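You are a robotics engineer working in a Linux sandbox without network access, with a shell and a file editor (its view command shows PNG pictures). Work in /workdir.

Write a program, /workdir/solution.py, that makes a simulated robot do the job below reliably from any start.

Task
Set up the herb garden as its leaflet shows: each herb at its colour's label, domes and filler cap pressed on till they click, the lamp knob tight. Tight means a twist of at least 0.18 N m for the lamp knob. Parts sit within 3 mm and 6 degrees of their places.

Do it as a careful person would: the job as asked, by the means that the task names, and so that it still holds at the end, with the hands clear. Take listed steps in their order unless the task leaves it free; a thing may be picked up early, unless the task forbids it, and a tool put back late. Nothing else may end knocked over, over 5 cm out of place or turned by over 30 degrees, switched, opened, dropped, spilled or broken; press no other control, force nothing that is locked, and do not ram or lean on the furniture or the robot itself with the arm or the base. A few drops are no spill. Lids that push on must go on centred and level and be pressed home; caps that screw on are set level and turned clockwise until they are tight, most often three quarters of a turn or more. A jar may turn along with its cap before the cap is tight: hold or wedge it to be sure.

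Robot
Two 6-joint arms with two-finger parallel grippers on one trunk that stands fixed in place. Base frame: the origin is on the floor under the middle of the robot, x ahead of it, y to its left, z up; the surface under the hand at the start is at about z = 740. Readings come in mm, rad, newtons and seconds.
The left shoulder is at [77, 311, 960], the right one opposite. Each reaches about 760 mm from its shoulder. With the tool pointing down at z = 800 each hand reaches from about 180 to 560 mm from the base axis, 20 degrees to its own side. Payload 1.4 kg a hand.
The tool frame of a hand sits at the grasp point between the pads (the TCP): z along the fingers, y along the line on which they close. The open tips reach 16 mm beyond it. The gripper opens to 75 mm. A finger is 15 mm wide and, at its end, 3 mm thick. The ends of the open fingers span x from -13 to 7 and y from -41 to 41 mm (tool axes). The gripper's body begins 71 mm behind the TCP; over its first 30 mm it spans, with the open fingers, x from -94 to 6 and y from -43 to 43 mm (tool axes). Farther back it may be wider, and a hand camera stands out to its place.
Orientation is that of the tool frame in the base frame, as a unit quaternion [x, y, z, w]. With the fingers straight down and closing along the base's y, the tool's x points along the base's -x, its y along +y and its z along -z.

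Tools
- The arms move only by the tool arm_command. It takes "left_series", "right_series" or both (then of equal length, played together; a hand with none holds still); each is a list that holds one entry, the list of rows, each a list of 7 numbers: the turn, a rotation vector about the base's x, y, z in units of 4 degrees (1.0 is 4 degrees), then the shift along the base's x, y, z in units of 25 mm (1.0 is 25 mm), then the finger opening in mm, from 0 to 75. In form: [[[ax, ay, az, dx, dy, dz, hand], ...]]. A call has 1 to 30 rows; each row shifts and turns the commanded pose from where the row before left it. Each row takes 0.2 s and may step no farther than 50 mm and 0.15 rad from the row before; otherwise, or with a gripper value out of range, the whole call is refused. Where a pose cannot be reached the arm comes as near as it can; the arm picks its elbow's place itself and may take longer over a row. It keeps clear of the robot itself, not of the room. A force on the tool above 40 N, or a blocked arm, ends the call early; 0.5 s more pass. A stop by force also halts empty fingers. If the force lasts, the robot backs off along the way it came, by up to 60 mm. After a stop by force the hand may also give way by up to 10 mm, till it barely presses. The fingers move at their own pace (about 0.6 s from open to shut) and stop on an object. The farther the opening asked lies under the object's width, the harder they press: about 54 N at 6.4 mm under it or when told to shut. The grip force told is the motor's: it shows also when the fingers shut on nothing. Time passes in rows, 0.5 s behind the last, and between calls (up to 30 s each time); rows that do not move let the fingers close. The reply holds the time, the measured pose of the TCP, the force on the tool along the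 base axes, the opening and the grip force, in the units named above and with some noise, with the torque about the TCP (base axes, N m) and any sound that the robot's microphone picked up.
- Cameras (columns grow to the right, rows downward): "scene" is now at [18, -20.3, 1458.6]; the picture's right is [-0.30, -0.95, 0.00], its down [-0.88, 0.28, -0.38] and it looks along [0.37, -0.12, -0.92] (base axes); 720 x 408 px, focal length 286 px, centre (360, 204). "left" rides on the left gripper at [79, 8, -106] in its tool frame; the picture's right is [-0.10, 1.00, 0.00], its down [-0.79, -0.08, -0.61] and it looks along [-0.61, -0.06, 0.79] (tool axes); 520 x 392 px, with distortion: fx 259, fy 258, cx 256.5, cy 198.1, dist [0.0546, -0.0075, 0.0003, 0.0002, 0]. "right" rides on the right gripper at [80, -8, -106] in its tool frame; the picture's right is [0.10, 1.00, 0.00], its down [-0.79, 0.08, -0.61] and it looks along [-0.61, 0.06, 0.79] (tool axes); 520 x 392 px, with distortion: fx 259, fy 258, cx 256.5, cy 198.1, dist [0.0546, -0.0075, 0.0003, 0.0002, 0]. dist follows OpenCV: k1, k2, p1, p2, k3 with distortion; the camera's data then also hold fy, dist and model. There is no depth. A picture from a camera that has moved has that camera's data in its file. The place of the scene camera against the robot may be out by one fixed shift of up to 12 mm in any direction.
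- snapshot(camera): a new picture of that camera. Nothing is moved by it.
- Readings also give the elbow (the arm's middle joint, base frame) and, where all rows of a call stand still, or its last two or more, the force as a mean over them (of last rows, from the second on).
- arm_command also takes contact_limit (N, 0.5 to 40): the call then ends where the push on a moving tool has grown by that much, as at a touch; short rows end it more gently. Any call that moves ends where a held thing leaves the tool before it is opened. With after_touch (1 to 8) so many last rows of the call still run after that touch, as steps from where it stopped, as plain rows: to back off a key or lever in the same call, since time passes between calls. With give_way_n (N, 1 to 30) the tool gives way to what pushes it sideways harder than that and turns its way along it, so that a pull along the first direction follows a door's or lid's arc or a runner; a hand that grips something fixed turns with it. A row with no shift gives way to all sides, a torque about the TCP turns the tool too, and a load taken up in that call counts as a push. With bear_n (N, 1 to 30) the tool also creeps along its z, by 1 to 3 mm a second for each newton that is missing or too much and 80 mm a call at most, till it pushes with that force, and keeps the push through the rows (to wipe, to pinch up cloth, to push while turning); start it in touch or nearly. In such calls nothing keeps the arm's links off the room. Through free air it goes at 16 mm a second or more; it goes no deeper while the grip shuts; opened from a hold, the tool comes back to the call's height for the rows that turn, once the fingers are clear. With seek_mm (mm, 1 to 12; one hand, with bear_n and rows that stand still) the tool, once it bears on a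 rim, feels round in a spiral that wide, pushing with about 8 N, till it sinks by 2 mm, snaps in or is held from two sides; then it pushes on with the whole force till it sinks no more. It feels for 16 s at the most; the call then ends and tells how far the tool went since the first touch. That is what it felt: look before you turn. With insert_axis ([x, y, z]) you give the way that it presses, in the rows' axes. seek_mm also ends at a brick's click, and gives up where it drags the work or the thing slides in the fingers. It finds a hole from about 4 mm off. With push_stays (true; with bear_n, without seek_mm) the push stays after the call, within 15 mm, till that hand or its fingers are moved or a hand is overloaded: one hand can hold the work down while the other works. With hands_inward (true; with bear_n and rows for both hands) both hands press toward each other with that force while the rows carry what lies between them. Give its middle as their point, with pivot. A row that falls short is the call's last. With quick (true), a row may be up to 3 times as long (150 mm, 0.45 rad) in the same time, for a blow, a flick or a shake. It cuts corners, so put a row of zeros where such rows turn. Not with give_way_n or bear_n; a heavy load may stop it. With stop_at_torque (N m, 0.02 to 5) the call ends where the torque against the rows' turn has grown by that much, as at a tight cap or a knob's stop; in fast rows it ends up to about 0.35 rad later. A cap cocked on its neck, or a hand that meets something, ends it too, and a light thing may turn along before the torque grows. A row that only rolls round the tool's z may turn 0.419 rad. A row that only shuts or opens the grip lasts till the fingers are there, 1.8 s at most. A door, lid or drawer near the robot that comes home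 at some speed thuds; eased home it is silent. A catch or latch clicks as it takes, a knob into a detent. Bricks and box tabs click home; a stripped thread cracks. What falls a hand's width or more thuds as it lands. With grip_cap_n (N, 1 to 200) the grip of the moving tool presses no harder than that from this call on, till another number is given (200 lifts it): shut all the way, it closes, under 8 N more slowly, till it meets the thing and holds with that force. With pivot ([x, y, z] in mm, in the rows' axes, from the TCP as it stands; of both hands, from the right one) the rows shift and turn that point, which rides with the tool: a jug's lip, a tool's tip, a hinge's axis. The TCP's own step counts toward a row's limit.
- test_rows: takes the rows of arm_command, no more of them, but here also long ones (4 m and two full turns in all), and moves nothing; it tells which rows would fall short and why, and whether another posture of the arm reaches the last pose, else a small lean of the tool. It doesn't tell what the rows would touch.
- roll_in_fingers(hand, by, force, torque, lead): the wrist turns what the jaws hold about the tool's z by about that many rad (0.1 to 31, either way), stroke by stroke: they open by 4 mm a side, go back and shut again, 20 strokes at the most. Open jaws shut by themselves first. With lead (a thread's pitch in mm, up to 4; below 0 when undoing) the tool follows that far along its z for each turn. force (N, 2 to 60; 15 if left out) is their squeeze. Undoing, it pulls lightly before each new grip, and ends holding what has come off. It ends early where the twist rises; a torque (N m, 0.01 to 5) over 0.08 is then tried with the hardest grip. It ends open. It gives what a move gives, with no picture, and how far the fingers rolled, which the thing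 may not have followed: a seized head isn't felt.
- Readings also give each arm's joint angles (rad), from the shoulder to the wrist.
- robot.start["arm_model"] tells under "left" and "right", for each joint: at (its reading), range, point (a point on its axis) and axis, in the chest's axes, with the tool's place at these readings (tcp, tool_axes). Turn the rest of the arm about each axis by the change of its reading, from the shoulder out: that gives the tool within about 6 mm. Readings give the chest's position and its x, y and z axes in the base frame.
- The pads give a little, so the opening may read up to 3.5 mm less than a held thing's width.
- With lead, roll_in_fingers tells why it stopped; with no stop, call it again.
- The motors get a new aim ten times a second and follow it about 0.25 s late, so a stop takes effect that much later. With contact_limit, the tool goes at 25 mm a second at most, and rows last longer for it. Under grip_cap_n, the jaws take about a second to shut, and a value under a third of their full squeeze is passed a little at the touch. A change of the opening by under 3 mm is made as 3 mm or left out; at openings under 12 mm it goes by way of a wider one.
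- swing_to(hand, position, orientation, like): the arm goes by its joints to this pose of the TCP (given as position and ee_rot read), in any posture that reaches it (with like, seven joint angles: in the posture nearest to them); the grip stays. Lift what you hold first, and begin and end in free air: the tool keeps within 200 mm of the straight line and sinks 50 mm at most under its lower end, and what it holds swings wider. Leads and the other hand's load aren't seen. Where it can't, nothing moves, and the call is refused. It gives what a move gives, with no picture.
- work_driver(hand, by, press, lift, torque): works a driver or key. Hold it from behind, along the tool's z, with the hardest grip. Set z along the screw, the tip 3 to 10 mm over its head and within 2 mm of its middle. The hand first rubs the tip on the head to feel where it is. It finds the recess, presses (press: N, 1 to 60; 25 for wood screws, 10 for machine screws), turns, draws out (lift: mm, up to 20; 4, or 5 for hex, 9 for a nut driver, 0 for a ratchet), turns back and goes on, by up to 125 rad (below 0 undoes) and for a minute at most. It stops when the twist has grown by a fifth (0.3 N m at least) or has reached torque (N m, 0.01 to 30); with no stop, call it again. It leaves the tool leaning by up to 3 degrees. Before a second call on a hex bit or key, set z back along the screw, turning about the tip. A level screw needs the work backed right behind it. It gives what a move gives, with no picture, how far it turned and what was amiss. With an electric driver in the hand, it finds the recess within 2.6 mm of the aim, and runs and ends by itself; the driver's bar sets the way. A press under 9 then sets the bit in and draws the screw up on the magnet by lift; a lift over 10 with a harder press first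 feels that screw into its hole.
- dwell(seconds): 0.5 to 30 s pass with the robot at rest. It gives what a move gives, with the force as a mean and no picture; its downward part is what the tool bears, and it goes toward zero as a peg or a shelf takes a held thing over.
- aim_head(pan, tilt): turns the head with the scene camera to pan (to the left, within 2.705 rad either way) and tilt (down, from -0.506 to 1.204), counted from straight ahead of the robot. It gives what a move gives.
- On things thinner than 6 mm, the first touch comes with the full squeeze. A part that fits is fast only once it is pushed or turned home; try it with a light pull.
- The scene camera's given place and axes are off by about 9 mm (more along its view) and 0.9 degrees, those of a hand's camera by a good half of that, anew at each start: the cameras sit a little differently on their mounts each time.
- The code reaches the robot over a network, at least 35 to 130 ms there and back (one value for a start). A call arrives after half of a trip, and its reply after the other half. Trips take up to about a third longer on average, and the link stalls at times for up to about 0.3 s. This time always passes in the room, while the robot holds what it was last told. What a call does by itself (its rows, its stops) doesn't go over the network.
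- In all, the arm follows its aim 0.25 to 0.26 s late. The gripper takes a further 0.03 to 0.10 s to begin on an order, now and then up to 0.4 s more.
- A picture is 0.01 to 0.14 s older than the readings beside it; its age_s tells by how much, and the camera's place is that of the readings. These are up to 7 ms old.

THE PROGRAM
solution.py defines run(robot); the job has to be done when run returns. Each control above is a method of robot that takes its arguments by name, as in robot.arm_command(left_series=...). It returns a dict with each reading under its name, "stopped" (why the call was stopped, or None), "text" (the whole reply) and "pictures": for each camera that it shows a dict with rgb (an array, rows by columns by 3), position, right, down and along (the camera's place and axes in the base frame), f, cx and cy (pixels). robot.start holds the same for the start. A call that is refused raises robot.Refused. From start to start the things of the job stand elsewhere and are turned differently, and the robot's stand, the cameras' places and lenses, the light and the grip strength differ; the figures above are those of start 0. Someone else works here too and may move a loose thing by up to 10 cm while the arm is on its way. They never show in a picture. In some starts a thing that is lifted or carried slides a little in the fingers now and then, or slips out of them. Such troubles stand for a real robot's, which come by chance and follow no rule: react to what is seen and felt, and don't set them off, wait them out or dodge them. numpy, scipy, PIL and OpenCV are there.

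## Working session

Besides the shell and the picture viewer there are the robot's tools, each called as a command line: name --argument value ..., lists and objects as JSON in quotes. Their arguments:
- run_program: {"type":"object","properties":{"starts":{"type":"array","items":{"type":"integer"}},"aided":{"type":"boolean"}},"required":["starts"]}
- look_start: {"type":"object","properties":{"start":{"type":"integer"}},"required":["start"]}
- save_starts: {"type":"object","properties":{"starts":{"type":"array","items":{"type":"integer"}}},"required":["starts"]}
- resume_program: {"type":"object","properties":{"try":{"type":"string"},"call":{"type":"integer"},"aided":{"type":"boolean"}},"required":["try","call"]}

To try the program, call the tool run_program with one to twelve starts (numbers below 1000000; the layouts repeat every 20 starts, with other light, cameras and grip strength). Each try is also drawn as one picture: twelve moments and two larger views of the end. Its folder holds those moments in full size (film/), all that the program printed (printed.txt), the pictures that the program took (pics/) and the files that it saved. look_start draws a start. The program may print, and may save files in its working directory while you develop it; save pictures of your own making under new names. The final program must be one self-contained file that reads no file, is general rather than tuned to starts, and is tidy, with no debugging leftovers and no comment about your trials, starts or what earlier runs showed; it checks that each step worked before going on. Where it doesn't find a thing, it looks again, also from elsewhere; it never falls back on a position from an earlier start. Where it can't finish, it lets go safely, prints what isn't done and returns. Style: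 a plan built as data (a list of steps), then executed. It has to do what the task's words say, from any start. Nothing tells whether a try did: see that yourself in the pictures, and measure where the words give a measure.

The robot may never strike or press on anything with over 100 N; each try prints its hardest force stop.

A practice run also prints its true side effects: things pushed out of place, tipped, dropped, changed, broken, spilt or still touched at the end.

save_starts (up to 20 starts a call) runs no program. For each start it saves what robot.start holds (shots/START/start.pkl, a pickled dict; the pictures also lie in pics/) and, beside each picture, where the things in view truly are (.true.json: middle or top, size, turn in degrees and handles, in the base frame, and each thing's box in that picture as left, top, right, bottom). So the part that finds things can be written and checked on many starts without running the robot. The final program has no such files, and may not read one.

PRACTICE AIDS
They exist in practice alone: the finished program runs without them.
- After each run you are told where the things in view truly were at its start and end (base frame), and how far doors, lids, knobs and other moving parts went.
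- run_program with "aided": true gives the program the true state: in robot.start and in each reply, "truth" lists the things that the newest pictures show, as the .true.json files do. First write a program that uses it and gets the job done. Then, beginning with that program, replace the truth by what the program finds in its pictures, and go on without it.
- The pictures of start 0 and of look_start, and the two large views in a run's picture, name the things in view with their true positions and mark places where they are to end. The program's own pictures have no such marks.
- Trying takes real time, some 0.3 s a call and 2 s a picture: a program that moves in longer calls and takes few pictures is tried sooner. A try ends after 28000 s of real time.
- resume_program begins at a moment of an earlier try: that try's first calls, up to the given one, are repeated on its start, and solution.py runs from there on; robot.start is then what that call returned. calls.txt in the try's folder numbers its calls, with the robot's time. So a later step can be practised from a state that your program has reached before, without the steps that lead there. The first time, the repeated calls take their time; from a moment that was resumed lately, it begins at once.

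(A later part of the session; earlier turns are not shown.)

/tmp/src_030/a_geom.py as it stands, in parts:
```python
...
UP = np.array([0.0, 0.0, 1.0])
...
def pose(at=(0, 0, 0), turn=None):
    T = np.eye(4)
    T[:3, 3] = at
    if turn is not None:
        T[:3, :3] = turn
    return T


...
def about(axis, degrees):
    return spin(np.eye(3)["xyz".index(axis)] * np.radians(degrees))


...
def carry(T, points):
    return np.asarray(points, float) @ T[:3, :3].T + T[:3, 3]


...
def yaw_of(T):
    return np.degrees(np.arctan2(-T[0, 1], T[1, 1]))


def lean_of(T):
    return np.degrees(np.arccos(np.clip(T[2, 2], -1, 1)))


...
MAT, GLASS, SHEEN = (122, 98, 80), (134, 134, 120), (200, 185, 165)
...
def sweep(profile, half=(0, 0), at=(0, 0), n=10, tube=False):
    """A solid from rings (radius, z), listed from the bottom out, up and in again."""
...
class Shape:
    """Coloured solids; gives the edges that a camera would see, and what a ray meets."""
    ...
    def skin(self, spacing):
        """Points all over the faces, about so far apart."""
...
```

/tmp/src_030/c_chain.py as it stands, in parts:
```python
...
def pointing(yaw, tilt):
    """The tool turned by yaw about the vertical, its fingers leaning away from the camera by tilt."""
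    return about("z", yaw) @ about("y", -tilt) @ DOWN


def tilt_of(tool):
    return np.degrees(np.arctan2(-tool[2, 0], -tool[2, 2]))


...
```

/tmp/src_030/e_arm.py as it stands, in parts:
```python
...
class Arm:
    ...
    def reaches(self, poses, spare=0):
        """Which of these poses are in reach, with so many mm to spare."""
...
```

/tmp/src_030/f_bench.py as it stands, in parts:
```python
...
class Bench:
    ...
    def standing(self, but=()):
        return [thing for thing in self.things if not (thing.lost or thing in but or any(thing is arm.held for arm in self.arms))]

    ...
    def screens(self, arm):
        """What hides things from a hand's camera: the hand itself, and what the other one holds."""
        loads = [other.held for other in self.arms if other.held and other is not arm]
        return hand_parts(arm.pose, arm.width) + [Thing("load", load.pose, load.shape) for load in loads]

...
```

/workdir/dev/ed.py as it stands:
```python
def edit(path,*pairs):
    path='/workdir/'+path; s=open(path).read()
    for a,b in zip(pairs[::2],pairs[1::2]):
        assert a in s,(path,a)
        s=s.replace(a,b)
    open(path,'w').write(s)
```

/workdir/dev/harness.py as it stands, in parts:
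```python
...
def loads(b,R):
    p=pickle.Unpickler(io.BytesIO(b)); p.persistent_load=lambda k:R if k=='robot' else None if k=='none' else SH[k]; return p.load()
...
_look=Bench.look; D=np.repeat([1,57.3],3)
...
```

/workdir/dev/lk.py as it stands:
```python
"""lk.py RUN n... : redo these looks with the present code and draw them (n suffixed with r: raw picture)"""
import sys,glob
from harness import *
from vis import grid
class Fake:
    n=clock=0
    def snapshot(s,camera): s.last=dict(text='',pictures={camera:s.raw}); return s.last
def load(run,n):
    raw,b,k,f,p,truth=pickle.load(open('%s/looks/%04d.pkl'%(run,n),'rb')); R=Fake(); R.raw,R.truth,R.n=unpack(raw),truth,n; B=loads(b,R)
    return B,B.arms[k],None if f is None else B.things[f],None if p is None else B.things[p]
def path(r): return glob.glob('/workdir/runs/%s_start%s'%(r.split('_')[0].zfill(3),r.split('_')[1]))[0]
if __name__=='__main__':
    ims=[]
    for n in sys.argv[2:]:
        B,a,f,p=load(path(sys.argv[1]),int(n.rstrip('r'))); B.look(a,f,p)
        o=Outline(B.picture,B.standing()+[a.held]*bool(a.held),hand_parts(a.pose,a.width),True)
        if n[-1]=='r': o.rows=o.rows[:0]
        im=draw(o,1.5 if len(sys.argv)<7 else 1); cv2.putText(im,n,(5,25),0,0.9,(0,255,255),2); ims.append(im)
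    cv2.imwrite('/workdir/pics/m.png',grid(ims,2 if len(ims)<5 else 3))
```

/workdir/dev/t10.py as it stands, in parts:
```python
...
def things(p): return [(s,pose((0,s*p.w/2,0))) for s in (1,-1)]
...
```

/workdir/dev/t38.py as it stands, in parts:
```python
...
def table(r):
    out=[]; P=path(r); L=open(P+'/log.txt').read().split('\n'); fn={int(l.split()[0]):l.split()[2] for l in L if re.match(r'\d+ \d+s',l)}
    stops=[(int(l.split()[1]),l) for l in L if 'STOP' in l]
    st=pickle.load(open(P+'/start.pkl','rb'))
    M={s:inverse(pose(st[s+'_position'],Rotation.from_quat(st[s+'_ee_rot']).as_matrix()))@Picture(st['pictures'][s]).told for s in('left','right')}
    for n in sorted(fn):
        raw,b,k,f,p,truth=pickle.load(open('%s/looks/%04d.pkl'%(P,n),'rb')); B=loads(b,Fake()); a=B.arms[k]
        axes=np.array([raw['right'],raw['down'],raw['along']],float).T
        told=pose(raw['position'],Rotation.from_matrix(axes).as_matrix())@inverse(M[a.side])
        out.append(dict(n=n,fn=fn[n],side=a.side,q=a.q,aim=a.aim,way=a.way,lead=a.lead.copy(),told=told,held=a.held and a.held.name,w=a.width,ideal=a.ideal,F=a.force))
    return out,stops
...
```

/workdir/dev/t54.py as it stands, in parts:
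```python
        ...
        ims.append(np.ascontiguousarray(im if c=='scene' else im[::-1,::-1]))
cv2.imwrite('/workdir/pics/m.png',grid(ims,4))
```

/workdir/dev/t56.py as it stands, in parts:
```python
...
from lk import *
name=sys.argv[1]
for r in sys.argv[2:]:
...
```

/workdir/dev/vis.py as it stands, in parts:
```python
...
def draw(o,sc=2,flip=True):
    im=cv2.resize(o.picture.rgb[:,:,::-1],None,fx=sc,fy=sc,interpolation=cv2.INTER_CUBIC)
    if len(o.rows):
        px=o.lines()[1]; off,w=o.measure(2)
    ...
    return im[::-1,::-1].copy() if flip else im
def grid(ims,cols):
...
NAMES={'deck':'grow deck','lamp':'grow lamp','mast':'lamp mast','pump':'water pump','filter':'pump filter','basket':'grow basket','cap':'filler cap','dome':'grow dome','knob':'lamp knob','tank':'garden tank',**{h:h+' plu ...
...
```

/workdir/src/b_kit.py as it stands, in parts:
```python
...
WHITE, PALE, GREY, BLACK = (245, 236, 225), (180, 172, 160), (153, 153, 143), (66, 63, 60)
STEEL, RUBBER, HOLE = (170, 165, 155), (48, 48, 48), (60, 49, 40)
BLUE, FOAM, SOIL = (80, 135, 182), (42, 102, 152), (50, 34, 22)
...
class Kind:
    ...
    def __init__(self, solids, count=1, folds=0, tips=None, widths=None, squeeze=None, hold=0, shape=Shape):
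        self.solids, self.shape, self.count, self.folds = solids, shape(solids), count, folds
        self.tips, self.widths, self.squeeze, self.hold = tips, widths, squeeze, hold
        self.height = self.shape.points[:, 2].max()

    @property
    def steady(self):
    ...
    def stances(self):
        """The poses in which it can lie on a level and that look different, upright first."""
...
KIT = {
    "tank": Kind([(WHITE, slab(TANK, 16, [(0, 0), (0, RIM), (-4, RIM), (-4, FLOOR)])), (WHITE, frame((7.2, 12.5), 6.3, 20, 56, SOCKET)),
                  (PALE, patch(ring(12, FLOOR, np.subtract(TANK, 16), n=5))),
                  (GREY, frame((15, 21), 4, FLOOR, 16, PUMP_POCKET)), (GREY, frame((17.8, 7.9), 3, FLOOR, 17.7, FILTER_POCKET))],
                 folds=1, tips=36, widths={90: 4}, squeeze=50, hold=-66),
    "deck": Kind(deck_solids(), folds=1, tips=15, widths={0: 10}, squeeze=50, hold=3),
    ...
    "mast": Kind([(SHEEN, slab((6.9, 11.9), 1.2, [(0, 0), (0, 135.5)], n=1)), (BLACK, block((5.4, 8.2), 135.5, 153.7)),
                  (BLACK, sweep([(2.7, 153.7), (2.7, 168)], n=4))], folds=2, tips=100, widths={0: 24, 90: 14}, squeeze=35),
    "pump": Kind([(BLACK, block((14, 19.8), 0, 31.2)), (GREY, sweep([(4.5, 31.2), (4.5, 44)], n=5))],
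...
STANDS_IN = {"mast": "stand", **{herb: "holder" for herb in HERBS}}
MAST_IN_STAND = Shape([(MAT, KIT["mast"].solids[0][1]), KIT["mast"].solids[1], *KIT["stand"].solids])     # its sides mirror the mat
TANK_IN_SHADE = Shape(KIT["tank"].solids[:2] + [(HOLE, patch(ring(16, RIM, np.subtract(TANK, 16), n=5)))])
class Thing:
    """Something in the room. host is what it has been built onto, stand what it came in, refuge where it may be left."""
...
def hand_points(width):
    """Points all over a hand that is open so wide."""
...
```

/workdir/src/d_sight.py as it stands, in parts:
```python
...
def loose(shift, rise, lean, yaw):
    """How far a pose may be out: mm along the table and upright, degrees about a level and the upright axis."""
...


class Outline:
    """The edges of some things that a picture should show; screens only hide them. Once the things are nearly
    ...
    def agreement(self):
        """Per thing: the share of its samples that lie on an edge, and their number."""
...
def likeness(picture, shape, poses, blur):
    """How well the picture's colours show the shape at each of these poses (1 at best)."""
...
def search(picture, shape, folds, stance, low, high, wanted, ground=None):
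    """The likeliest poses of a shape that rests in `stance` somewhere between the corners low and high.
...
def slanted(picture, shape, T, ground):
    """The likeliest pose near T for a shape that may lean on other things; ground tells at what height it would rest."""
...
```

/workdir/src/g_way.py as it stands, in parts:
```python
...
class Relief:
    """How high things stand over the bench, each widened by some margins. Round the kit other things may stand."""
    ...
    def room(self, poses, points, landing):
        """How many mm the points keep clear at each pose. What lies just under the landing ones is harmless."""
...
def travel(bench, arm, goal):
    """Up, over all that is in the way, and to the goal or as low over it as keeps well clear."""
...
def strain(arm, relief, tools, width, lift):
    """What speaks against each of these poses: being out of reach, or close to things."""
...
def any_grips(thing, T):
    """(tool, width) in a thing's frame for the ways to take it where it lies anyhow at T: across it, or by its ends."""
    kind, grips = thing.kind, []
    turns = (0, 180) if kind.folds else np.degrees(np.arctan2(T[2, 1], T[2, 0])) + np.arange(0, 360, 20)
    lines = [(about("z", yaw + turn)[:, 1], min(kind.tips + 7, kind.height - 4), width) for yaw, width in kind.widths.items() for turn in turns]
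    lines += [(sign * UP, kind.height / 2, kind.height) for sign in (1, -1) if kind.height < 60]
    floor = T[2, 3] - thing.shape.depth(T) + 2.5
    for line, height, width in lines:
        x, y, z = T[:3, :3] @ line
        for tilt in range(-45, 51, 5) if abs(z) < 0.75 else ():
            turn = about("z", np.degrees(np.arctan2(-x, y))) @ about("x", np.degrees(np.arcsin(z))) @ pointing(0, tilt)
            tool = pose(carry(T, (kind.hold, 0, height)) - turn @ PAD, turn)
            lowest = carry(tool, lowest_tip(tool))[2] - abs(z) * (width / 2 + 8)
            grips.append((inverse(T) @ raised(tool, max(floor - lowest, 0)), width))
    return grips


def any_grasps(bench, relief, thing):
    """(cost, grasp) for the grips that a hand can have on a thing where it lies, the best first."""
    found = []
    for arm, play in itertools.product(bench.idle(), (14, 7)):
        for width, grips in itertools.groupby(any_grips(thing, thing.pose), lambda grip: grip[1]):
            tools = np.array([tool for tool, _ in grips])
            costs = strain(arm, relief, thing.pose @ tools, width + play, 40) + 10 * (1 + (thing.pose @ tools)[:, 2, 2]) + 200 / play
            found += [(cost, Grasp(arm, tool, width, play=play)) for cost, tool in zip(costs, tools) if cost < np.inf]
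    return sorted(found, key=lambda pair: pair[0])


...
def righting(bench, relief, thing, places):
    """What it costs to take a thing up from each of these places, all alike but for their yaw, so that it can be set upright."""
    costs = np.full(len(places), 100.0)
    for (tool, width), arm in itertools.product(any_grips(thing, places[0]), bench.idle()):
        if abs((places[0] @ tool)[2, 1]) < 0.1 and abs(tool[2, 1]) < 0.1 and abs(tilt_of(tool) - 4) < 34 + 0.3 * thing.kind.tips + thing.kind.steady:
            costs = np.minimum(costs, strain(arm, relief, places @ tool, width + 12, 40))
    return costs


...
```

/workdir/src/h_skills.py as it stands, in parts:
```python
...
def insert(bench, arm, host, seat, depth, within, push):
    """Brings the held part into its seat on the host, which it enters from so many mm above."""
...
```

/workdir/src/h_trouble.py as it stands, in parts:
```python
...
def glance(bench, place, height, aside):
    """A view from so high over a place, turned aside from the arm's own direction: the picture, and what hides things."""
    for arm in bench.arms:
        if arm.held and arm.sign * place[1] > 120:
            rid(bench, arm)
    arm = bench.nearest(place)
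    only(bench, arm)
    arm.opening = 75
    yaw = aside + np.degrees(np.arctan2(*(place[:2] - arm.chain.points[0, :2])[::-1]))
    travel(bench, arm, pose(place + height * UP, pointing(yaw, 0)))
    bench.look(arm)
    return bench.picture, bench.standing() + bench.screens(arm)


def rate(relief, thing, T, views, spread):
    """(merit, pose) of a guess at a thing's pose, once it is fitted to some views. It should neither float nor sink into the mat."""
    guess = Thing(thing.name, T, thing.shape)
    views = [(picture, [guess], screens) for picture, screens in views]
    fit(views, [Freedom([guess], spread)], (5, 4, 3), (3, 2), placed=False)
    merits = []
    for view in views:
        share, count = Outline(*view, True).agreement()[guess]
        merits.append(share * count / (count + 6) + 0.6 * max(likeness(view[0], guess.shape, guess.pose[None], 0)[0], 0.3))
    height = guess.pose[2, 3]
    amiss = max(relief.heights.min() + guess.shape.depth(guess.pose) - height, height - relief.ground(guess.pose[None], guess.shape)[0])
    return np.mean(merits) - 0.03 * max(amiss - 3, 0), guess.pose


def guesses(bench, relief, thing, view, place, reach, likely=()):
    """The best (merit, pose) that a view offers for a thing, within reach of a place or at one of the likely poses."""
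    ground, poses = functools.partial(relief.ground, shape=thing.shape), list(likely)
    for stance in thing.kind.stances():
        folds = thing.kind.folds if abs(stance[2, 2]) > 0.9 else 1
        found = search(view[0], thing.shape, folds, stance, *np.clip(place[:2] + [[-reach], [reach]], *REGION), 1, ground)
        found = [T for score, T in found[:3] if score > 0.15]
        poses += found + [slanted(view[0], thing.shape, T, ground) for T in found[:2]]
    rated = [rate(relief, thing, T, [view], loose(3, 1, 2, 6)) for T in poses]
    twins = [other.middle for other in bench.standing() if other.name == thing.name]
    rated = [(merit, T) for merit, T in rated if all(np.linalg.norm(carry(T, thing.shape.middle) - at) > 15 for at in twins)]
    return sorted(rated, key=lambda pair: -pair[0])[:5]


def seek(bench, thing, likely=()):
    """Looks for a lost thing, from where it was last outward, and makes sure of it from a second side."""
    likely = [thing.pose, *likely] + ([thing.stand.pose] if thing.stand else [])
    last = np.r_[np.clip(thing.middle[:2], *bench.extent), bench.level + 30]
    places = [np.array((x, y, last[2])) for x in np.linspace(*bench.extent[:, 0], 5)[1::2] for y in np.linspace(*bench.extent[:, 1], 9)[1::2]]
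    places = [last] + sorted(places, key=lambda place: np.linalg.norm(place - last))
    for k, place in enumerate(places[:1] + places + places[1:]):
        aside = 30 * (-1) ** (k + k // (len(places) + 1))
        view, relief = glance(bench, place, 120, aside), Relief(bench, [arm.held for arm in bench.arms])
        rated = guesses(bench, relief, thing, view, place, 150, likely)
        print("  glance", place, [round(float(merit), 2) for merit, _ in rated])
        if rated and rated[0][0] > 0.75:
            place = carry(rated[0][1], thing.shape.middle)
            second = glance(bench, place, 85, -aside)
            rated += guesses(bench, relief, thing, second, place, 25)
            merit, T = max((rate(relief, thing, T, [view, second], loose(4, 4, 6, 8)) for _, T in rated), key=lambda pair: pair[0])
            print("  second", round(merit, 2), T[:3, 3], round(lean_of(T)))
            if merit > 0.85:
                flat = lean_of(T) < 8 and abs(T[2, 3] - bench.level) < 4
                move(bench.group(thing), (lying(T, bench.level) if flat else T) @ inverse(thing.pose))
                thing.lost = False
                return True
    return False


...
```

```bash
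cd /workdir; grep -E "glance [lr]" runs/033_start15/log.txt | tail -3 | cut -c1-60; grep -E "glance [lr]" runs/033_start16/log.txt | tail -14 | cut -c1-60 | head -4; grep -E "glance [lr]" runs/033_start23/log.txt | tail -2 | cut -c1-60; ls runs/033_start19/pics | sed -n '1,3p;$p'; cat > dev/raw.py <<'E'
"""raw.py RUN_START:n ... raw pictures of looks"""
import sys,pickle,cv2,glob,numpy as np
from vis import grid
ims=[]
for a in sys.argv[1:]:
    r,n=a.split(':'); p='/workdir/runs/%s_start%s'%(r.split('_')[0].zfill(3),r.split('_')[1])
    im=cv2.imdecode(pickle.load(open('%s/looks/%04d.pkl'%(p,int(n)),'rb'))[0]['rgb'],1)[::-1,::-1,::-1].copy(); cv2.putText(im,a,(5,20),0,0.6,(0,255,255),2); ims.append(im)
cv2.imwrite('/workdir/pics/m.png',grid(ims,3))
E
```

```text
639 1007s glance l tcp[576 46 897] y0 t25 fix[0 0.4 0.5 0.2 
641 1013s glance l tcp[576 204 898] y-39 t16 fix[-0.3 -1.3 1
643 1020s glance l tcp[524 52 848] y0 t15 fix[0 1.3 0 0.1 0.
257 413s glance l tcp[367 81 899] y-6 t0 fix[-0.5 -0.7 -0.2 
259 419s glance l tcp[383 163 857] y-53 t-0 fix[0.3 -1.5 0.6
355 588s glance l tcp[359 117 898] y-2 t0 fix[-0.6 -1 0.5 -0
357 594s glance l tcp[363 102 863] y-64 t-0 fix[-0.5 -0.2 0.
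611 995s glance r tcp[487 -33 903] y62 t11 fix[-0.1 1.3 -0.5
614 1011s glance l tcp[541 77 838] y-54 t12 fix[-0.8 0 -0.7 
000_left.json
000_left.png
000_right.json
770_right.png
```

```bash
cd /workdir; awk '/^== STEP/{p=($3==19)} p' runs/033_start16/log.txt | grep -E "glance [lr]" | head -3 | cut -c1-50; cd dev; python raw.py 33_19:648 33_19:656 33_19:659 33_15:639 33_15:643 33_23:614
```

```text
607 976s glance l tcp[525 15 899] y-3 t18 fix[-0.5
610 991s glance r tcp[586 -23 845] y2 t26 fix[0.2 
677 1125s glance r tcp[459 -339 897] y24 t0 fix[0.
```

View /workdir/pics/m.png

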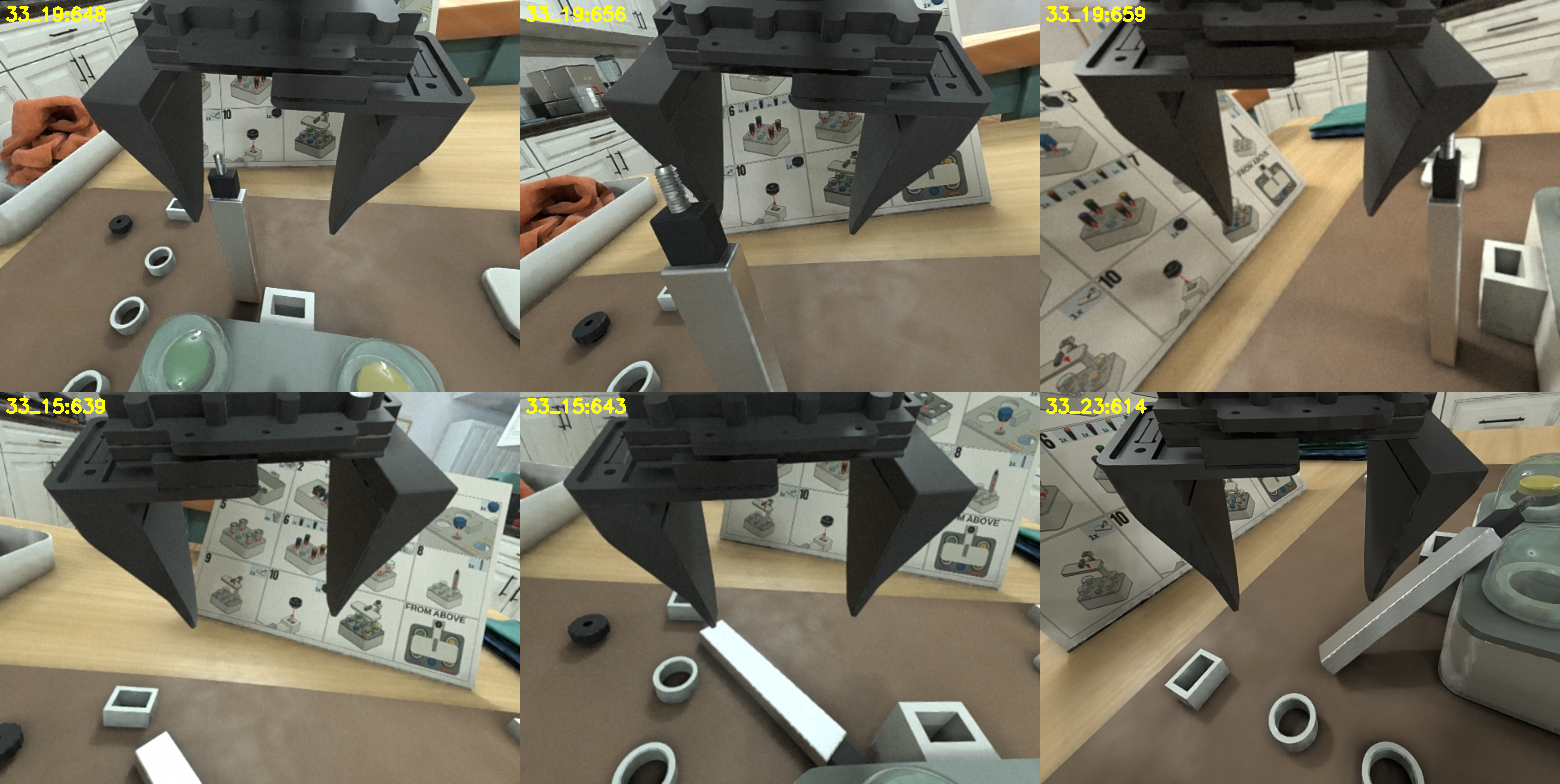

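```bash
cd /workdir/dev; cat > t57.py <<'E'
from lk import *
def junked(r,k,name):
    b,n=pickle.load(open(path(r)+'/state%d.pkl'%k,'rb')); B=loads(b,Fake())
    t=[t for t in B.things if t.name=='junk' and t.shape is KIT[name].shape][0]; t.name,t.kind=name,KIT[name]; return B,t
if __name__=='__main__':
  for r,k,name in (('33_20',8,'basket'),('33_23',13,'basil')):
    B,t=junked(r,k,name); print(r,t.middle,t.pose[:3,2],B.one('tank').pose[:3,3],B.level)
    near=[o for o in B.standing([t]) if o.kind.count and not o.host and o.shape.radius<50]
    for wo in ([],near):
        rel=Relief(B,[t,*wo]); rows=[]
        for tool,w in any_grips(t,t.pose):
            T=t.pose@tool; p=hand_points(w+7); room=rel.room(T[None],p,p[:,2]>-25)[0]
            rows.append((round(float(room),1),round(yaw_of(T)),round(tilt_of(T)),round(np.degrees(np.arcsin(T[2,1]))),w,[int(a.reaches(T[None],12)[0]) for a in B.arms]))
        print(sorted(rows,key=lambda r:-r[0]-100*any(r[-1]))[:5]); print('  grasps',len(any_grasps(B,rel,t)))
E
python t57.py; python raw.py 33_20:$(awk '/^== STEP/{p=($3==7)} p' ../runs/033_start20/log.txt | grep -E "glance [lr]" | tail -1 | cut -d' ' -f1) 33_23:$(awk '/^== STEP/{p=($3==12)} p' ../runs/033_start23/log.txt | grep -E "glance [lr]" | tail -1 | cut -d' ' -f1); python -c "
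import pickle;s=pickle.load(open('/workdir/runs/033_start20/start.pkl','rb'));print(s['arm_model']['left']['range'],s['arm_model']['left']['at'])"
```

```text
33_20 [451.6  85.2 764.2] [ 0.8 -0.5  0.2] [399.9 -34.7 747.4] 747.3918960833927
[(-33.2, -122, -15, 12, np.float64(47.6), [1, 0]), (-33.3, -122, 0, 12, np.float64(47.6), [1, 0]), (-35.3, -122, -20, 12, np.float64(47.6), [1, 0]), (-36.1, -122, -10, 12, np.float64(47.6), [1, 0]), (-36.7, -122, -5, 12, np.float64(47.6), [1, 0])]
  grasps 0
[(0.0, -42, 35, -39, 41, [1, 0]), (0.0, -42, 40, -39, 41, [1, 0]), (-0.0, -42, 45, -39, 41, [1, 0]), (-0.6, 58, 15, -12, np.float64(47.6), [1, 0]), (-0.9, -42, 50, -39, 41, [1, 0])]
  grasps 0
33_23 [341.   78.7 760.4] [ 0.7 -0.7  0.1] [401.2 -36.9 748.8] 748.8316581249906
[(-34.5, -49, 25, -40, 25, [1, 0]), (-35.2, -49, 20, -40, 25, [1, 0]), (-35.4, -49, 35, -40, 25, [1, 0]), (-35.6, -49, 30, -40, 25, [1, 0]), (-36.0, -49, 15, -40, 25, [1, 0])]
  grasps 0
[(-34.5, -49, 25, -40, 25, [1, 0]), (-35.2, -49, 20, -40, 25, [1, 0]), (-35.4, -49, 35, -40, 25, [1, 0]), (-35.6, -49, 30, -40, 25, [1, 0]), (-36.0, -49, 15, -40, 25, [1, 0])]
  grasps 0
[[-2.58309, 3.01942], [-1.53589, 2.05949], [0.0, 0.0], [0.03491, 3.05433], [-1.53589, 1.53589], [0.03491, 3.10669], [-2.05949, 2.05949]] [-0.57107, 0.09146, 0.0, 1.74568, 1.2987, 1.58005, -0.5688]
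```

View /workdir/pics/m.png

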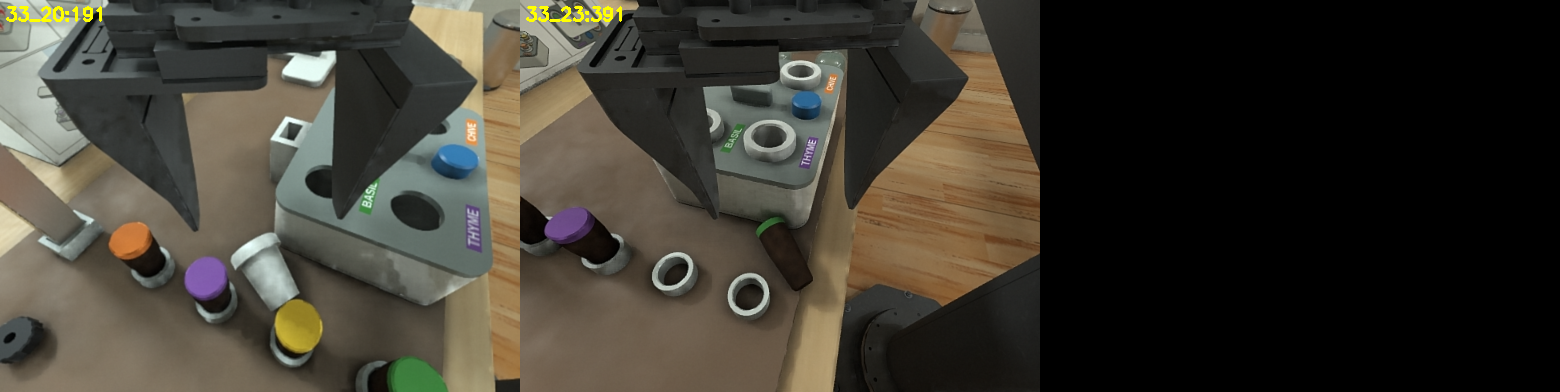

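```bash
cd /workdir/dev; cat t49.py; cat par.sh
```

```text
"""offline: how many moves does it take to right a fallen part?"""
from lk import *
import time
CASES={'filter':4,'pump':5,'cap':7,'basket':8,'thyme':13,'dome':17,'mast':20,'knob':22}
rng=np.random.default_rng(int(sys.argv[2]))
def settle(B,t,T):
    st=t.kind.stances(); up=T[2,:3]
    if not t.kind.folds:
        a=np.degrees(np.arctan2(up[1],up[0])); T=T@pose(turn=about('z',a+180)); up=T[2,:3]
    c=[S@pose(turn=about('z',z)) for S in st for z in(0,180)]; S=max(c,key=lambda S:S[2,:3]@up)
    R=T[:3,:3]@S[:3,:3].T
    return pose((*T[:2,3],B.level),about('z',np.degrees(np.arctan2(R[1,0]-R[0,1],R[0,0]+R[1,1]))))@S
for name in sys.argv[3:] or CASES:
    k=CASES[name]; b=pickle.load(open(path('28_20')+'/state%d.pkl'%k,'rb'))[0]; joint=J.PLAN[k-1][2]
    for si,S in enumerate(KIT[name].stances()):
        res=[]; t0=time.time()
        for n in range(int(sys.argv[1])):
            B=loads(b,Fake()); host=B.one(joint.host); goal=host.pose@joint.seat
            t=min((x for x in B.named(name) if not x.host),key=lambda x:np.linalg.norm(x.pose[:3,3]-goal[:3,3])); rel=Relief(B,[t])
            for _ in range(2000):
                at=t.pose[:2,3]+rng.uniform()*(goal[:2,3]-t.pose[:2,3])+rng.normal(0,25,2); T=pose((*at,B.level),about('z',rng.uniform(0,360)))@S
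                if rel.room([raised(T,8)],t.shape.skin(6),True)[0]>1: break
            t.pose=T; s=''
            for m in range(7):
                if t.upright and choose_grasp(B,t,goal,joint.depth+15): break
                try: u=next_to_move(B,t)
                except Trouble: s+='X(%d,%d)'%tuple(t.middle[:2]); break
                g=g_way.choose_turn(B,u)
                if not g: s+='Y'; break
                u.pose=settle(B,u,g.goal)
                if u is not t: s+='n'; continue
                s+='.'*(g.play<10); s+='u' if t.upright else 'd' if lean_of(t.pose)>150 else 's'
            res.append(s or '-')
        print(name,round(lean_of(S)),' '.join(res),'%.0fs'%((time.time()-t0)/len(res)),flush=True)
#!/bin/bash
export OMP_NUM_THREADS=1 OPENBLAS_NUM_THREADS=1; cd /workdir/dev
echo $1 | tr ',' '\n' | xargs -P2 -I{} python3 replay.py {} ${@:2}
```

```bash
cd /workdir; python - <<'E'
import sys; sys.path.insert(0,'dev')
from ed import edit
edit('src/b_kit.py',
'''        self.height = self.shape.points[:, 2].max()
''','''        self.height = self.shape.points[:, 2].max()
        self.guises = [self.shape] + [Shape([(MAT, solids[0][1]), *solids[1:]])] * self.shape.shiny      # bare metal may mirror the mat
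''',
'''MAST_IN_STAND = Shape([(MAT, KIT["mast"].solids[0][1]), KIT["mast"].solids[1], *KIT["stand"].solids])     # its sides mirror the mat''',
'''MAST_IN_STAND = Shape([(MAT, KIT["mast"].solids[0][1]), KIT["mast"].solids[1], *KIT["stand"].solids])''')
edit('src/h_trouble.py',
'''    """A view from so high over a place, turned aside from the arm's own direction: the picture, and what hides things."""
''','''    """A view of a place from so much higher, turned aside from the arm's own direction: the picture, and what hides things."""
    place = np.r_[np.clip(place[:2], *bench.extent), min(place[2], bench.level + 100)]
''',
'''    yaw = aside + np.degrees(np.arctan2(*(place[:2] - arm.chain.points[0, :2])[::-1]))
    travel(bench, arm, pose(place + height * UP, pointing(yaw, 0)))
''','''    x, y = place[:2] - arm.chain.points[0, :2]
    turn = about("z", np.degrees(np.arctan2(y, x))) @ about("y", -np.clip((np.hypot(x, y) - 400) / 8, 0, 35)) @ pointing(aside, 0)
    travel(bench, arm, pose(place + height * turn[:, 2] / turn[2, 2], turn))
''',
'glance(bench, place, 120, aside)','glance(bench, place, max(120, thing.kind.height + 10), aside)',
'glance(bench, place, 85, -aside)','glance(bench, place, max(85, thing.shape.radius + 50), -aside)',
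'''max(likeness(view[0], guess.shape, guess.pose[None], 0)[0], 0.3)''','''max(likeness(view[0], guises(thing)[-1], guess.pose[None], 0)[0], 0.3)''',
'''    ground, poses = functools.partial(relief.ground, shape=thing.shape), list(likely)
    for stance in thing.kind.stances():''','''    ground, poses = functools.partial(relief.ground, shape=thing.shape), list(likely)
    for stance, shape in itertools.product(thing.kind.stances(), guises(thing)):''',
'search(view[0], thing.shape, folds','search(view[0], shape, folds','slanted(view[0], thing.shape, T','slanted(view[0], shape, T',
'def rate(','''def guises(thing):
    return [thing.shape] + thing.kind.guises[1:]


def rate(''')
edit('src/g_way.py',
'''    lines = [(about("z", yaw + turn)[:, 1], min(kind.tips + 7, kind.height - 4), width) for yaw, width in kind.widths.items() for turn in turns]
''','''    cuts = [(yaw, min(kind.tips + 7, kind.height - 4), width) for yaw, width in kind.widths.items()]
    cuts += [(yaw, height, np.ptp(skin[np.abs(skin[:, 2] - height) < 7] @ about("z", yaw)[:, 1]))
             for yaw in kind.widths for height in np.linspace(10, kind.tips + 7, 3)[:2] if kind.tips > 30]
    lines = [(about("z", yaw + turn)[:, 1], height, width) for yaw, height, width in cuts for turn in turns]
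''','kind, grips = thing.kind, []','kind, skin, grips = thing.kind, thing.shape.skin(4), []',
'''            costs = strain(arm, relief, thing.pose @ tools, width + play, 40) + 10 * (1 + (thing.pose @ tools)[:, 2, 2]) + 200 / play
''','''            costs = strain(arm, relief, thing.pose @ tools, width + play, 40) + 10 * (1 + (thing.pose @ tools)[:, 2, 2])
            costs += 200 / play - 0.3 * tools[:, 2, 3]
''',
'34 + 0.3 * thing.kind.tips + thing','32 + 0.3 * tool[2, 3] + thing')
E
cd dev; cat > t58.py <<'E'
"""t58.py name RUN:n1,n2 ..."""
import sys,re,time
from lk import *
name=sys.argv[1]
for a in sys.argv[2:]:
    r,ns=a.split(':'); run=path(r); views=[]
    for n in map(int,ns.split(',')):
        B,a,f,p=load(run,n); _=harness._look(B,a) if 0 else _look0(B,a); views.append((B.picture,B.standing()+B.screens(a)))
    t=[t for t in B.things if t.lost and t.name==name][0]; rel=Relief(B,[a.held for a in B.arms]); t0=time.time()
    tr=[carry(B.F,e['centre']).round() for e in B.robot.truth if e['name'].startswith(NAMES[name])]; print(r,ns,'true',tr)
    f=lambda rated:[(round(float(m),2),round(lean_of(T)),carry(T,t.shape.middle).round().astype(int).tolist()) for m,T in rated[:4]]
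    rated=guesses(B,rel,t,views[0],t.middle,150,[t.pose]); print('  first',f(rated))
    rated+=guesses(B,rel,t,views[1],carry(rated[0][1],t.shape.middle),25); print('  secnd',f(rated[5:]))
    res=sorted((rate(rel,t,T,views,loose(4,4,6,8)) for _,T in rated),key=lambda p:-p[0]); print('  both ',f(res),'%.0fs'%(time.time()-t0))
E
sed -i 's/^name=sys.argv\[1\]/import harness; _look0=harness._look; name=sys.argv[1]/' t58.py; awk '/^== STEP/{p=($3==19)} p' ../runs/033_start16/log.txt | grep -E "glance [lr]|SOUGHT" | cut -c1-50 | head -8 | tr '\n' ';'; echo; (timeout 550 python t58.py mast 33_19:648,651 33_16:607,610 > /tmp/a.txt 2>&1 &  timeout 550 python t58.py mast 33_15:641,643 33_23:611,614 > /tmp/b.txt 2>&1; wait); cat /tmp/a.txt /tmp/b.txt; python t57.py | grep grasps
```

```text
607 976s glance l tcp[525 15 899] y-3 t18 fix[-0.5;610 991s glance r tcp[586 -23 845] y2 t26 fix[0.2 ;SOUGHT mast True at [573.6 -56.9 765.9] lean 97 tr;677 1125s glance r tcp[459 -339 897] y24 t0 fix[0.;679 1132s glance r tcp[510 -392 940] y-41 t7 fix[0;681 1136s glance r tcp[459 -340 903] y-35 t0 fix[-;683 1143s glance r tcp[441 -338 892] y24 t0 fix[0.;SOUGHT mast True at [445.3 -334.5 781.6] lean 82 t;
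33_19 648,651 true [array([515.,  12., 833.])]
  first [(0.96, 0, [501, 32, 834]), (0.74, 9, [525, 18, 832]), (0.72, 7, [527, 20, 834]), (0.72, 89, [610, 41, 757])]
  secnd [(0.82, 90, [610, -14, 756]), (0.78, 91, [600, -11, 756]), (0.77, 2, [514, 12, 833]), (0.72, 10, [528, 6, 831])]
  both  [(0.8, 0, [515, 11, 833]), (0.75, 2, [505, 33, 833]), (0.75, 93, [601, -11, 756]), (0.72, 2, [513, 10, 834])] 13s
33_16 607,610 true [array([553., -35., 761.])]
  first [(0.86, 94, [586, -22, 757]), (0.68, 90, [534, -28, 760]), (0.67, 99, [531, -31, 766]), (0.63, 90, [534, -29, 760])]
  secnd [(1.06, 96, [574, -59, 765]), (1.05, 90, [587, -95, 756]), (0.99, 90, [587, -79, 756]), (0.74, 90, [583, -80, 760])]
  both  [(1.04, 97, [574, -57, 766]), (0.93, 95, [584, -23, 759]), (0.57, 90, [583, -95, 754]), (0.56, 90, [578, -90, 758])] 10s
33_15 641,643 true [array([527.,  45., 754.])]
  first [(1.07, 91, [550, 70, 758]), (1.06, 90, [552, 67, 754]), (1.03, 90, [528, 45, 754]), (0.99, 89, [551, 71, 758])]
  secnd [(0.94, 89, [557, 40, 758]), (0.93, 104, [546, 43, 771]), (0.65, 90, [574, 113, 754]), (0.63, 90, [496, 27, 815])]
  both  [(1.07, 90, [552, 67, 753]), (1.07, 90, [528, 45, 753]), (0.67, 90, [552, 68, 754]), (0.67, 90, [552, 68, 754])] 11s
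33_23 611,614 true [array([493.,  14., 800.])]
  first [(0.79, 91, [544, 75, 756]), (0.79, 92, [541, 73, 760]), (0.73, 91, [540, 72, 760]), (0.72, 80, [548, 73, 770])]
  secnd [(0.9, 90, [515, 9, 760]), (0.89, 65, [492, 15, 800]), (0.86, 64, [492, 5, 796]), (0.76, 88, [484, 26, 823])]
  both  [(0.77, 61, [492, 13, 798]), (0.76, 65, [491, 6, 797]), (0.7, 89, [513, 8, 761]), (0.69, 93, [543, 74, 757])] 11s
  grasps 0
  grasps 52
  grasps 170
  grasps 170
```

```bash
cd /workdir/dev; python raw.py 33_16:607 33_16:610 33_19:651 33_16:677 33_16:683 33_15:641
```

```text
(no output)
```

View /workdir/pics/m.png

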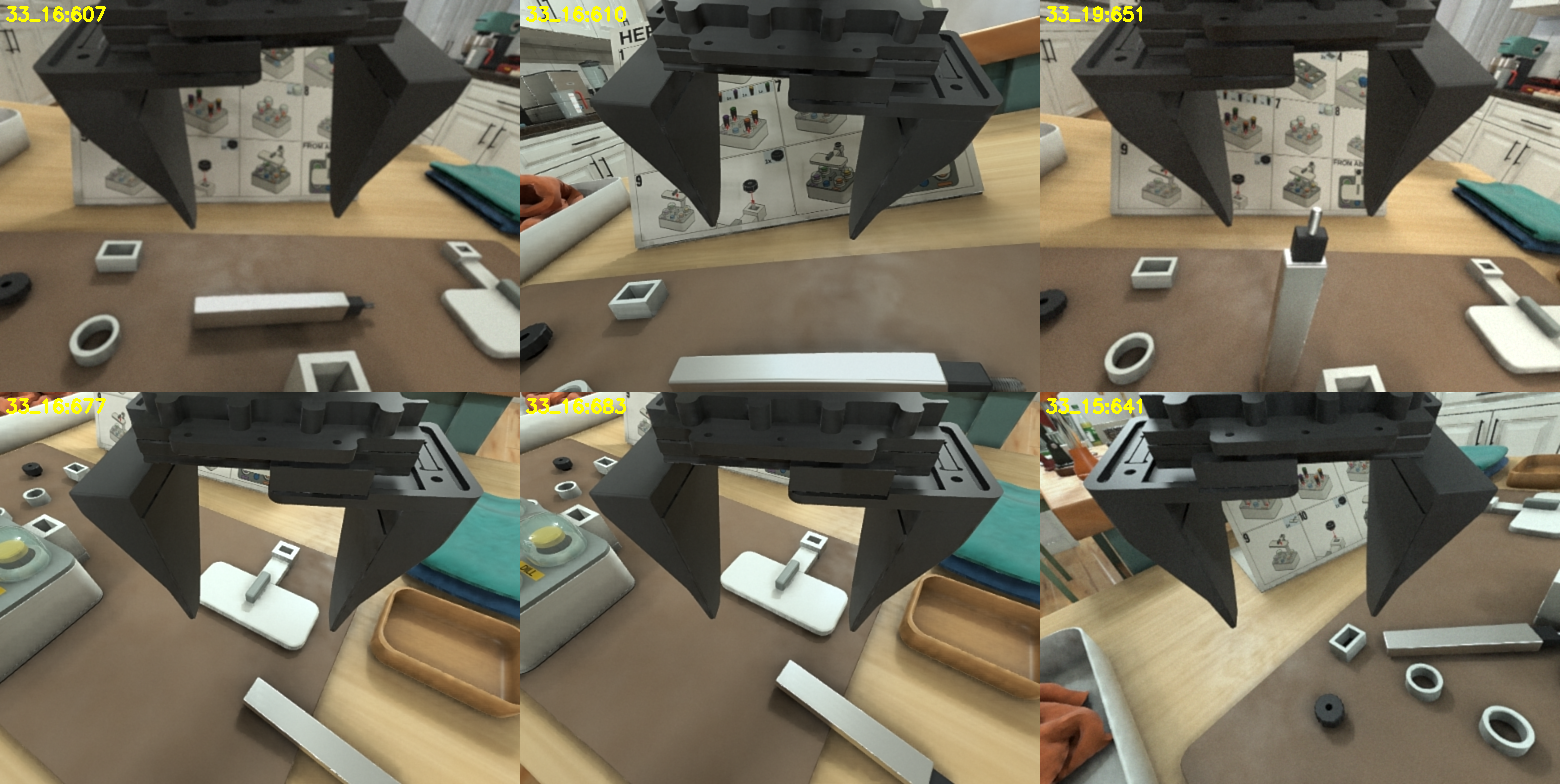

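```bash
cd /workdir/dev; cat > t59.py <<'E'
import sys,re,time
from lk import *
import harness
ims=[]
for a in sys.argv[1:]:
    r,ns,yaw,si=a.split(':'); run=path(r); views=[]
    for n in map(int,ns.split(',')):
        B,a,f,p=load(run,n); harness._look(B,a); views.append((B.picture,B.standing()+B.screens(a)))
    t=B.one('mast'); rel=Relief(B,[]); tr=[carry(B.F,e['centre']) for e in B.robot.truth if e['name'].startswith(NAMES['mast'])][0]
    S=t.kind.stances()[int(si)]; R=S[:3,:3]
    if int(si): R=about('z',float(yaw)-np.degrees(np.arctan2(R[1,2],R[0,2])))@R
    else: R=about('z',float(yaw))
    T=pose(tr-R@t.shape.middle,R); m,T=rate(rel,t,T,views,loose(2,1,1,3))
    print(r,round(m,2),carry(T,t.shape.middle)-tr,round(lean_of(T)))
    for pic,scr in views:
        g=Thing('mast',T); o=Outline(pic,[g],scr,True); print('   ',np.round(o.agreement()[g],2),[round(float(likeness(pic,s,T[None],0)[0]),2) for s in t.kind.guises]); ims.append(draw(o,1))
cv2.imwrite('/workdir/pics/m.png',grid(ims,3))
E
python t59.py 33_16:607,610:-90:2 33_19:648,651:0:0 33_15:641,643:-139:1
```

```text
33_16 1.09 [ 0.5  0.1 -0.9] 90
    [  0.9 162. ] [0.02, 0.08]
    [  0.9 136. ] [0.12, -0.08]
33_19 0.81 [ 0.6 -0.2 -0.5] 0
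    [  0.7 180. ] [0.31, 0.22]
    [  0.6 192. ] [0.29, 0.17]
33_15 1.07 [ 0.5  0.1 -0.5] 90
    [  0.9 122. ] [0.37, -0.11]
    [  1. 158.] [-0.12, -0.16]
```

View /workdir/pics/m.png

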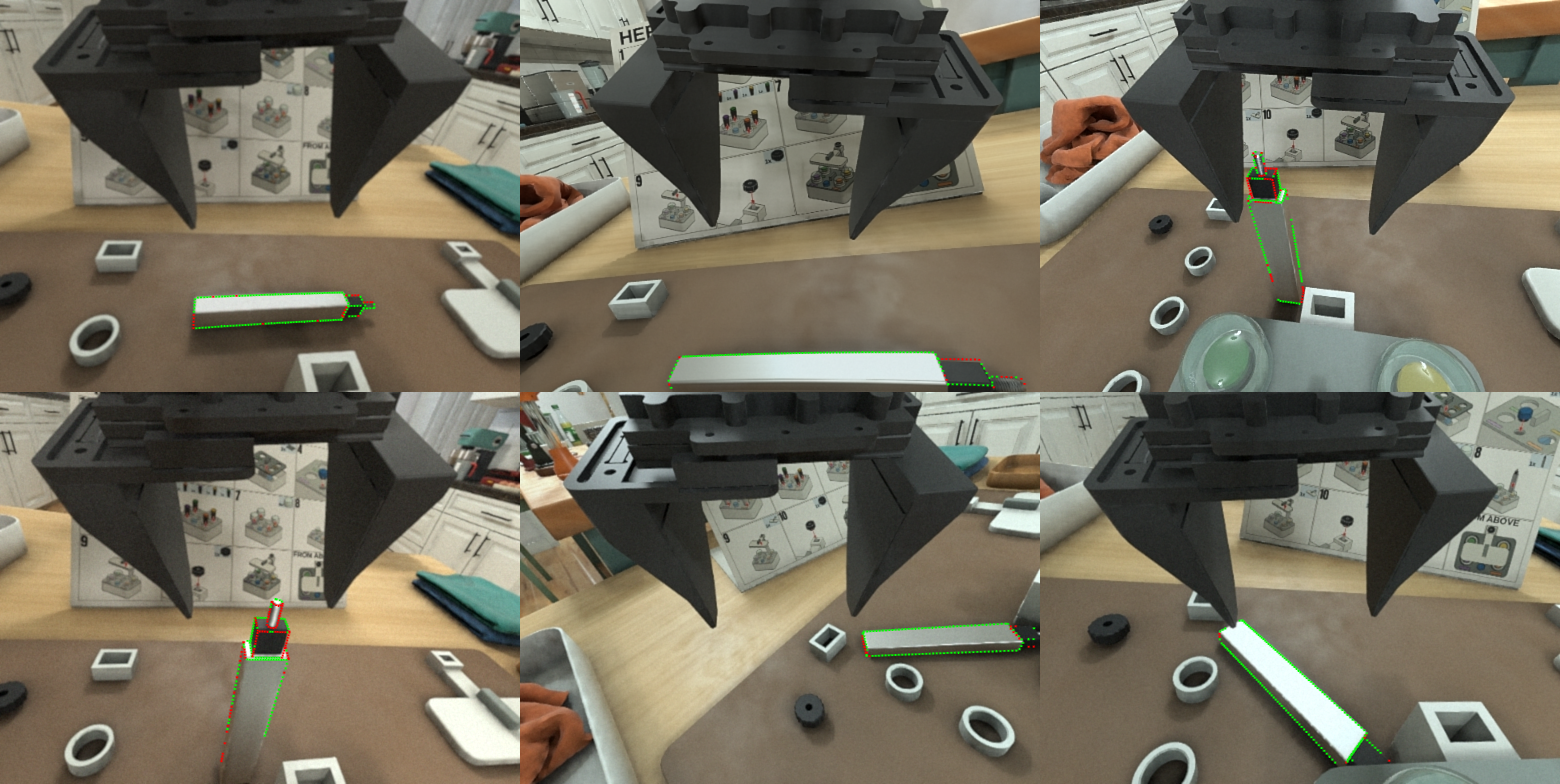

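```bash
cd /workdir; python - <<'E'
import sys; sys.path.insert(0,'dev')
from ed import edit
edit('src/b_kit.py',
'''        self.guises = [self.shape] + [Shape([(MAT, solids[0][1]), *solids[1:]])] * self.shape.shiny      # bare metal may mirror the mat
''','''        self.guises = [self.mirroring(stance) for stance in self.stances()] if self.shape.shiny else []

    def mirroring(self, stance):
        """How bare metal may look in that stance: the face that looks up mirrors the light, the others the mat."""
        shape = Shape(self.solids)
        metal = np.all(shape.colours == SHEEN, 1)
        shape.colours[metal] = np.where(np.abs(shape.normals[metal] @ stance[2:3, :3].T) > 0.7, GLARE, MAT)
        return shape
''','''STEEL, RUBBER, HOLE = (170, 165, 155), (48, 48, 48), (60, 49, 40)''','''STEEL, GLARE, RUBBER, HOLE = (170, 165, 155), (340, 335, 325), (48, 48, 48), (60, 49, 40)''',
'(BLACK, sweep([(2.7, 153.7)','(STEEL, sweep([(2.7, 153.7)')
edit('src/h_trouble.py','''def guises(thing):
    return [thing.shape] + thing.kind.guises[1:]


''','',
'''        merits.append(share * count / (count + 6) + 0.6 * max(likeness(view[0], guises(thing)[-1], guess.pose[None], 0)[0], 0.3))''',
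'''        alike = max(likeness(view[0], shape, guess.pose[None], 0)[0] for shape in [thing.shape, *thing.kind.guises])
        merits.append(share * count / (count + 6) + 0.6 * max(alike, 0.3))''',
'''    for stance, shape in itertools.product(thing.kind.stances(), guises(thing)):''',
'''    stances = thing.kind.stances()
    for stance, shape in [(stance, thing.shape) for stance in stances] + list(zip(stances, thing.kind.guises)):''')
E
cd dev; python t59.py 33_16:607,610:-90:2 33_19:648,651:0:0 33_15:641,643:-139:1;  (timeout 550 python t58.py mast 33_19:648,651 33_16:607,610 33_16:677,683 > /tmp/a.txt 2>&1 &  timeout 550 python t58.py mast 33_15:641,643 33_23:611,614 > /tmp/b.txt 2>&1; wait); cat /tmp/a.txt /tmp/b.txt
```

```text
33_16 1.22 [ 0.4  0.1 -0.7] 90
    [  0.9 161. ] [0.08, 0.27, 0.61]
    [  0.9 137. ] [-0.08, 0.29, 0.47]
33_19 0.86 [ 0.7 -0.4 -0.4] 0
    [  0.7 185. ] [0.23, 0.07, 0.15]
    [  0.6 192. ] [0.25, 0.11, 0.26]
33_15 1.17 [ 0.5  0.1 -0.5] 90
    [  0.9 122. ] [-0.12, 0.31, -0.09]
    [  1. 158.] [-0.16, 0.57, 0.08]
33_19 648,651 true [array([515.,  12., 833.])]
  first [(0.92, 2, [515, 14, 833]), (0.86, 2, [516, 14, 833]), (0.82, 83, [620, 55, 767]), (0.8, 7, [518, 14, 838])]
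  secnd [(0.91, 4, [521, 9, 833]), (0.9, 1, [516, 11, 833]), (0.87, 1, [518, 10, 833]), (0.85, 1, [516, 10, 833])]
  both  [(0.88, 1, [516, 11, 834]), (0.88, 1, [516, 11, 833]), (0.85, 1, [516, 11, 833]), (0.85, 1, [515, 11, 833])] 13s
33_16 607,610 true [array([553., -35., 761.])]
  first [(1.27, 91, [553, -35, 760]), (1.27, 91, [553, -35, 760]), (1.27, 91, [553, -35, 760]), (1.27, 91, [553, -35, 760])]
  secnd [(1.24, 90, [558, -2, 759]), (1.13, 90, [553, 17, 759]), (1.08, 89, [553, 29, 760]), (1.05, 92, [561, 3, 754])]
  both  [(1.22, 90, [553, -35, 760]), (1.22, 90, [553, -35, 760]), (1.22, 90, [553, -35, 760]), (1.22, 90, [553, -35, 760])] 11s
33_16 677,683 true [array([ 443., -415.,  753.])]
  first [(1.03, 90, [546, -314, 772]), (1.02, 89, [522, -306, 764]), (0.95, 90, [542, -282, 778]), (0.94, 91, [523, -305, 761])]
  secnd [(1.0, 90, [546, -258, 769]), (0.91, 86, [511, -272, 767]), (0.91, 90, [564, -259, 786]), (0.84, 111, [557, -286, 795])]
  both  [(1.13, 87, [510, -272, 764]), (0.93, 89, [565, -257, 786]), (0.92, 94, [524, -305, 762]), (0.92, 94, [524, -305, 765])] 10s
33_15 641,643 true [array([527.,  45., 754.])]
  first [(1.08, 90, [552, 67, 754]), (1.06, 93, [525, 46, 763]), (1.05, 90, [528, 46, 754]), (1.05, 87, [529, 55, 761])]
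  secnd [(1.16, 87, [554, 65, 759]), (1.04, 85, [557, 78, 763]), (1.01, 84, [550, 70, 761]), (0.94, 90, [590, 104, 758])]
  both  [(1.19, 90, [528, 45, 753]), (1.17, 90, [528, 45, 753]), (1.16, 90, [528, 44, 758]), (1.16, 90, [552, 67, 753])] 12s
33_23 611,614 true [array([493.,  14., 800.])]
  first [(0.84, 91, [543, 75, 756]), (0.83, 154, [489, 28, 825]), (0.76, 82, [546, 69, 774]), (0.76, 80, [547, 71, 772])]
  secnd [(1.06, 62, [492, 14, 800]), (1.0, 58, [491, 4, 794]), (0.98, 54, [493, 18, 801]), (0.98, 90, [514, 6, 759])]
  both  [(0.99, 60, [492, 14, 798]), (0.75, 88, [513, 7, 761]), (0.66, 60, [490, 0, 792]), (0.65, 92, [543, 74, 757])] 13s
```

```bash
cd /workdir/dev; export OMP_NUM_THREADS=1 OPENBLAS_NUM_THREADS=1; (timeout 560 python t49.py 5 1 mast filter > /tmp/a.txt 2>&1 &  timeout 560 python t49.py 6 1 basket thyme > /tmp/b.txt 2>&1; wait); cat /tmp/a.txt /tmp/b.txt; grep "== STEP 19" ../runs/033_start{15,16,19,23}/log.txt
```

```text
mast 0 - - - - - 0s
mast 90 X(594,26) X(561,80) X(550,-47) su X(542,-11) 3s
mast 90 X(580,-36) u u su su 8s
filter 0 u - - - - 1s
filter 90 ssssu sssssss ssssu u .su 12s
basket 0 - - - - - - 1s
basket 77 nsu u su u u u 15s
basket 180 ssu su su ssu ssu su 28s
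thyme 0 - - - - - - 1s
thyme 85 su su su su su su 27s
thyme 180 su su su su su su 22s
../runs/033_start15/log.txt:== STEP 19 call 616 mast into its socket
../runs/033_start16/log.txt:== STEP 19 call 590 mast into its socket
../runs/033_start19/log.txt:== STEP 19 call 626 mast into its socket
../runs/033_start23/log.txt:== STEP 19 call 592 mast into its socket
```

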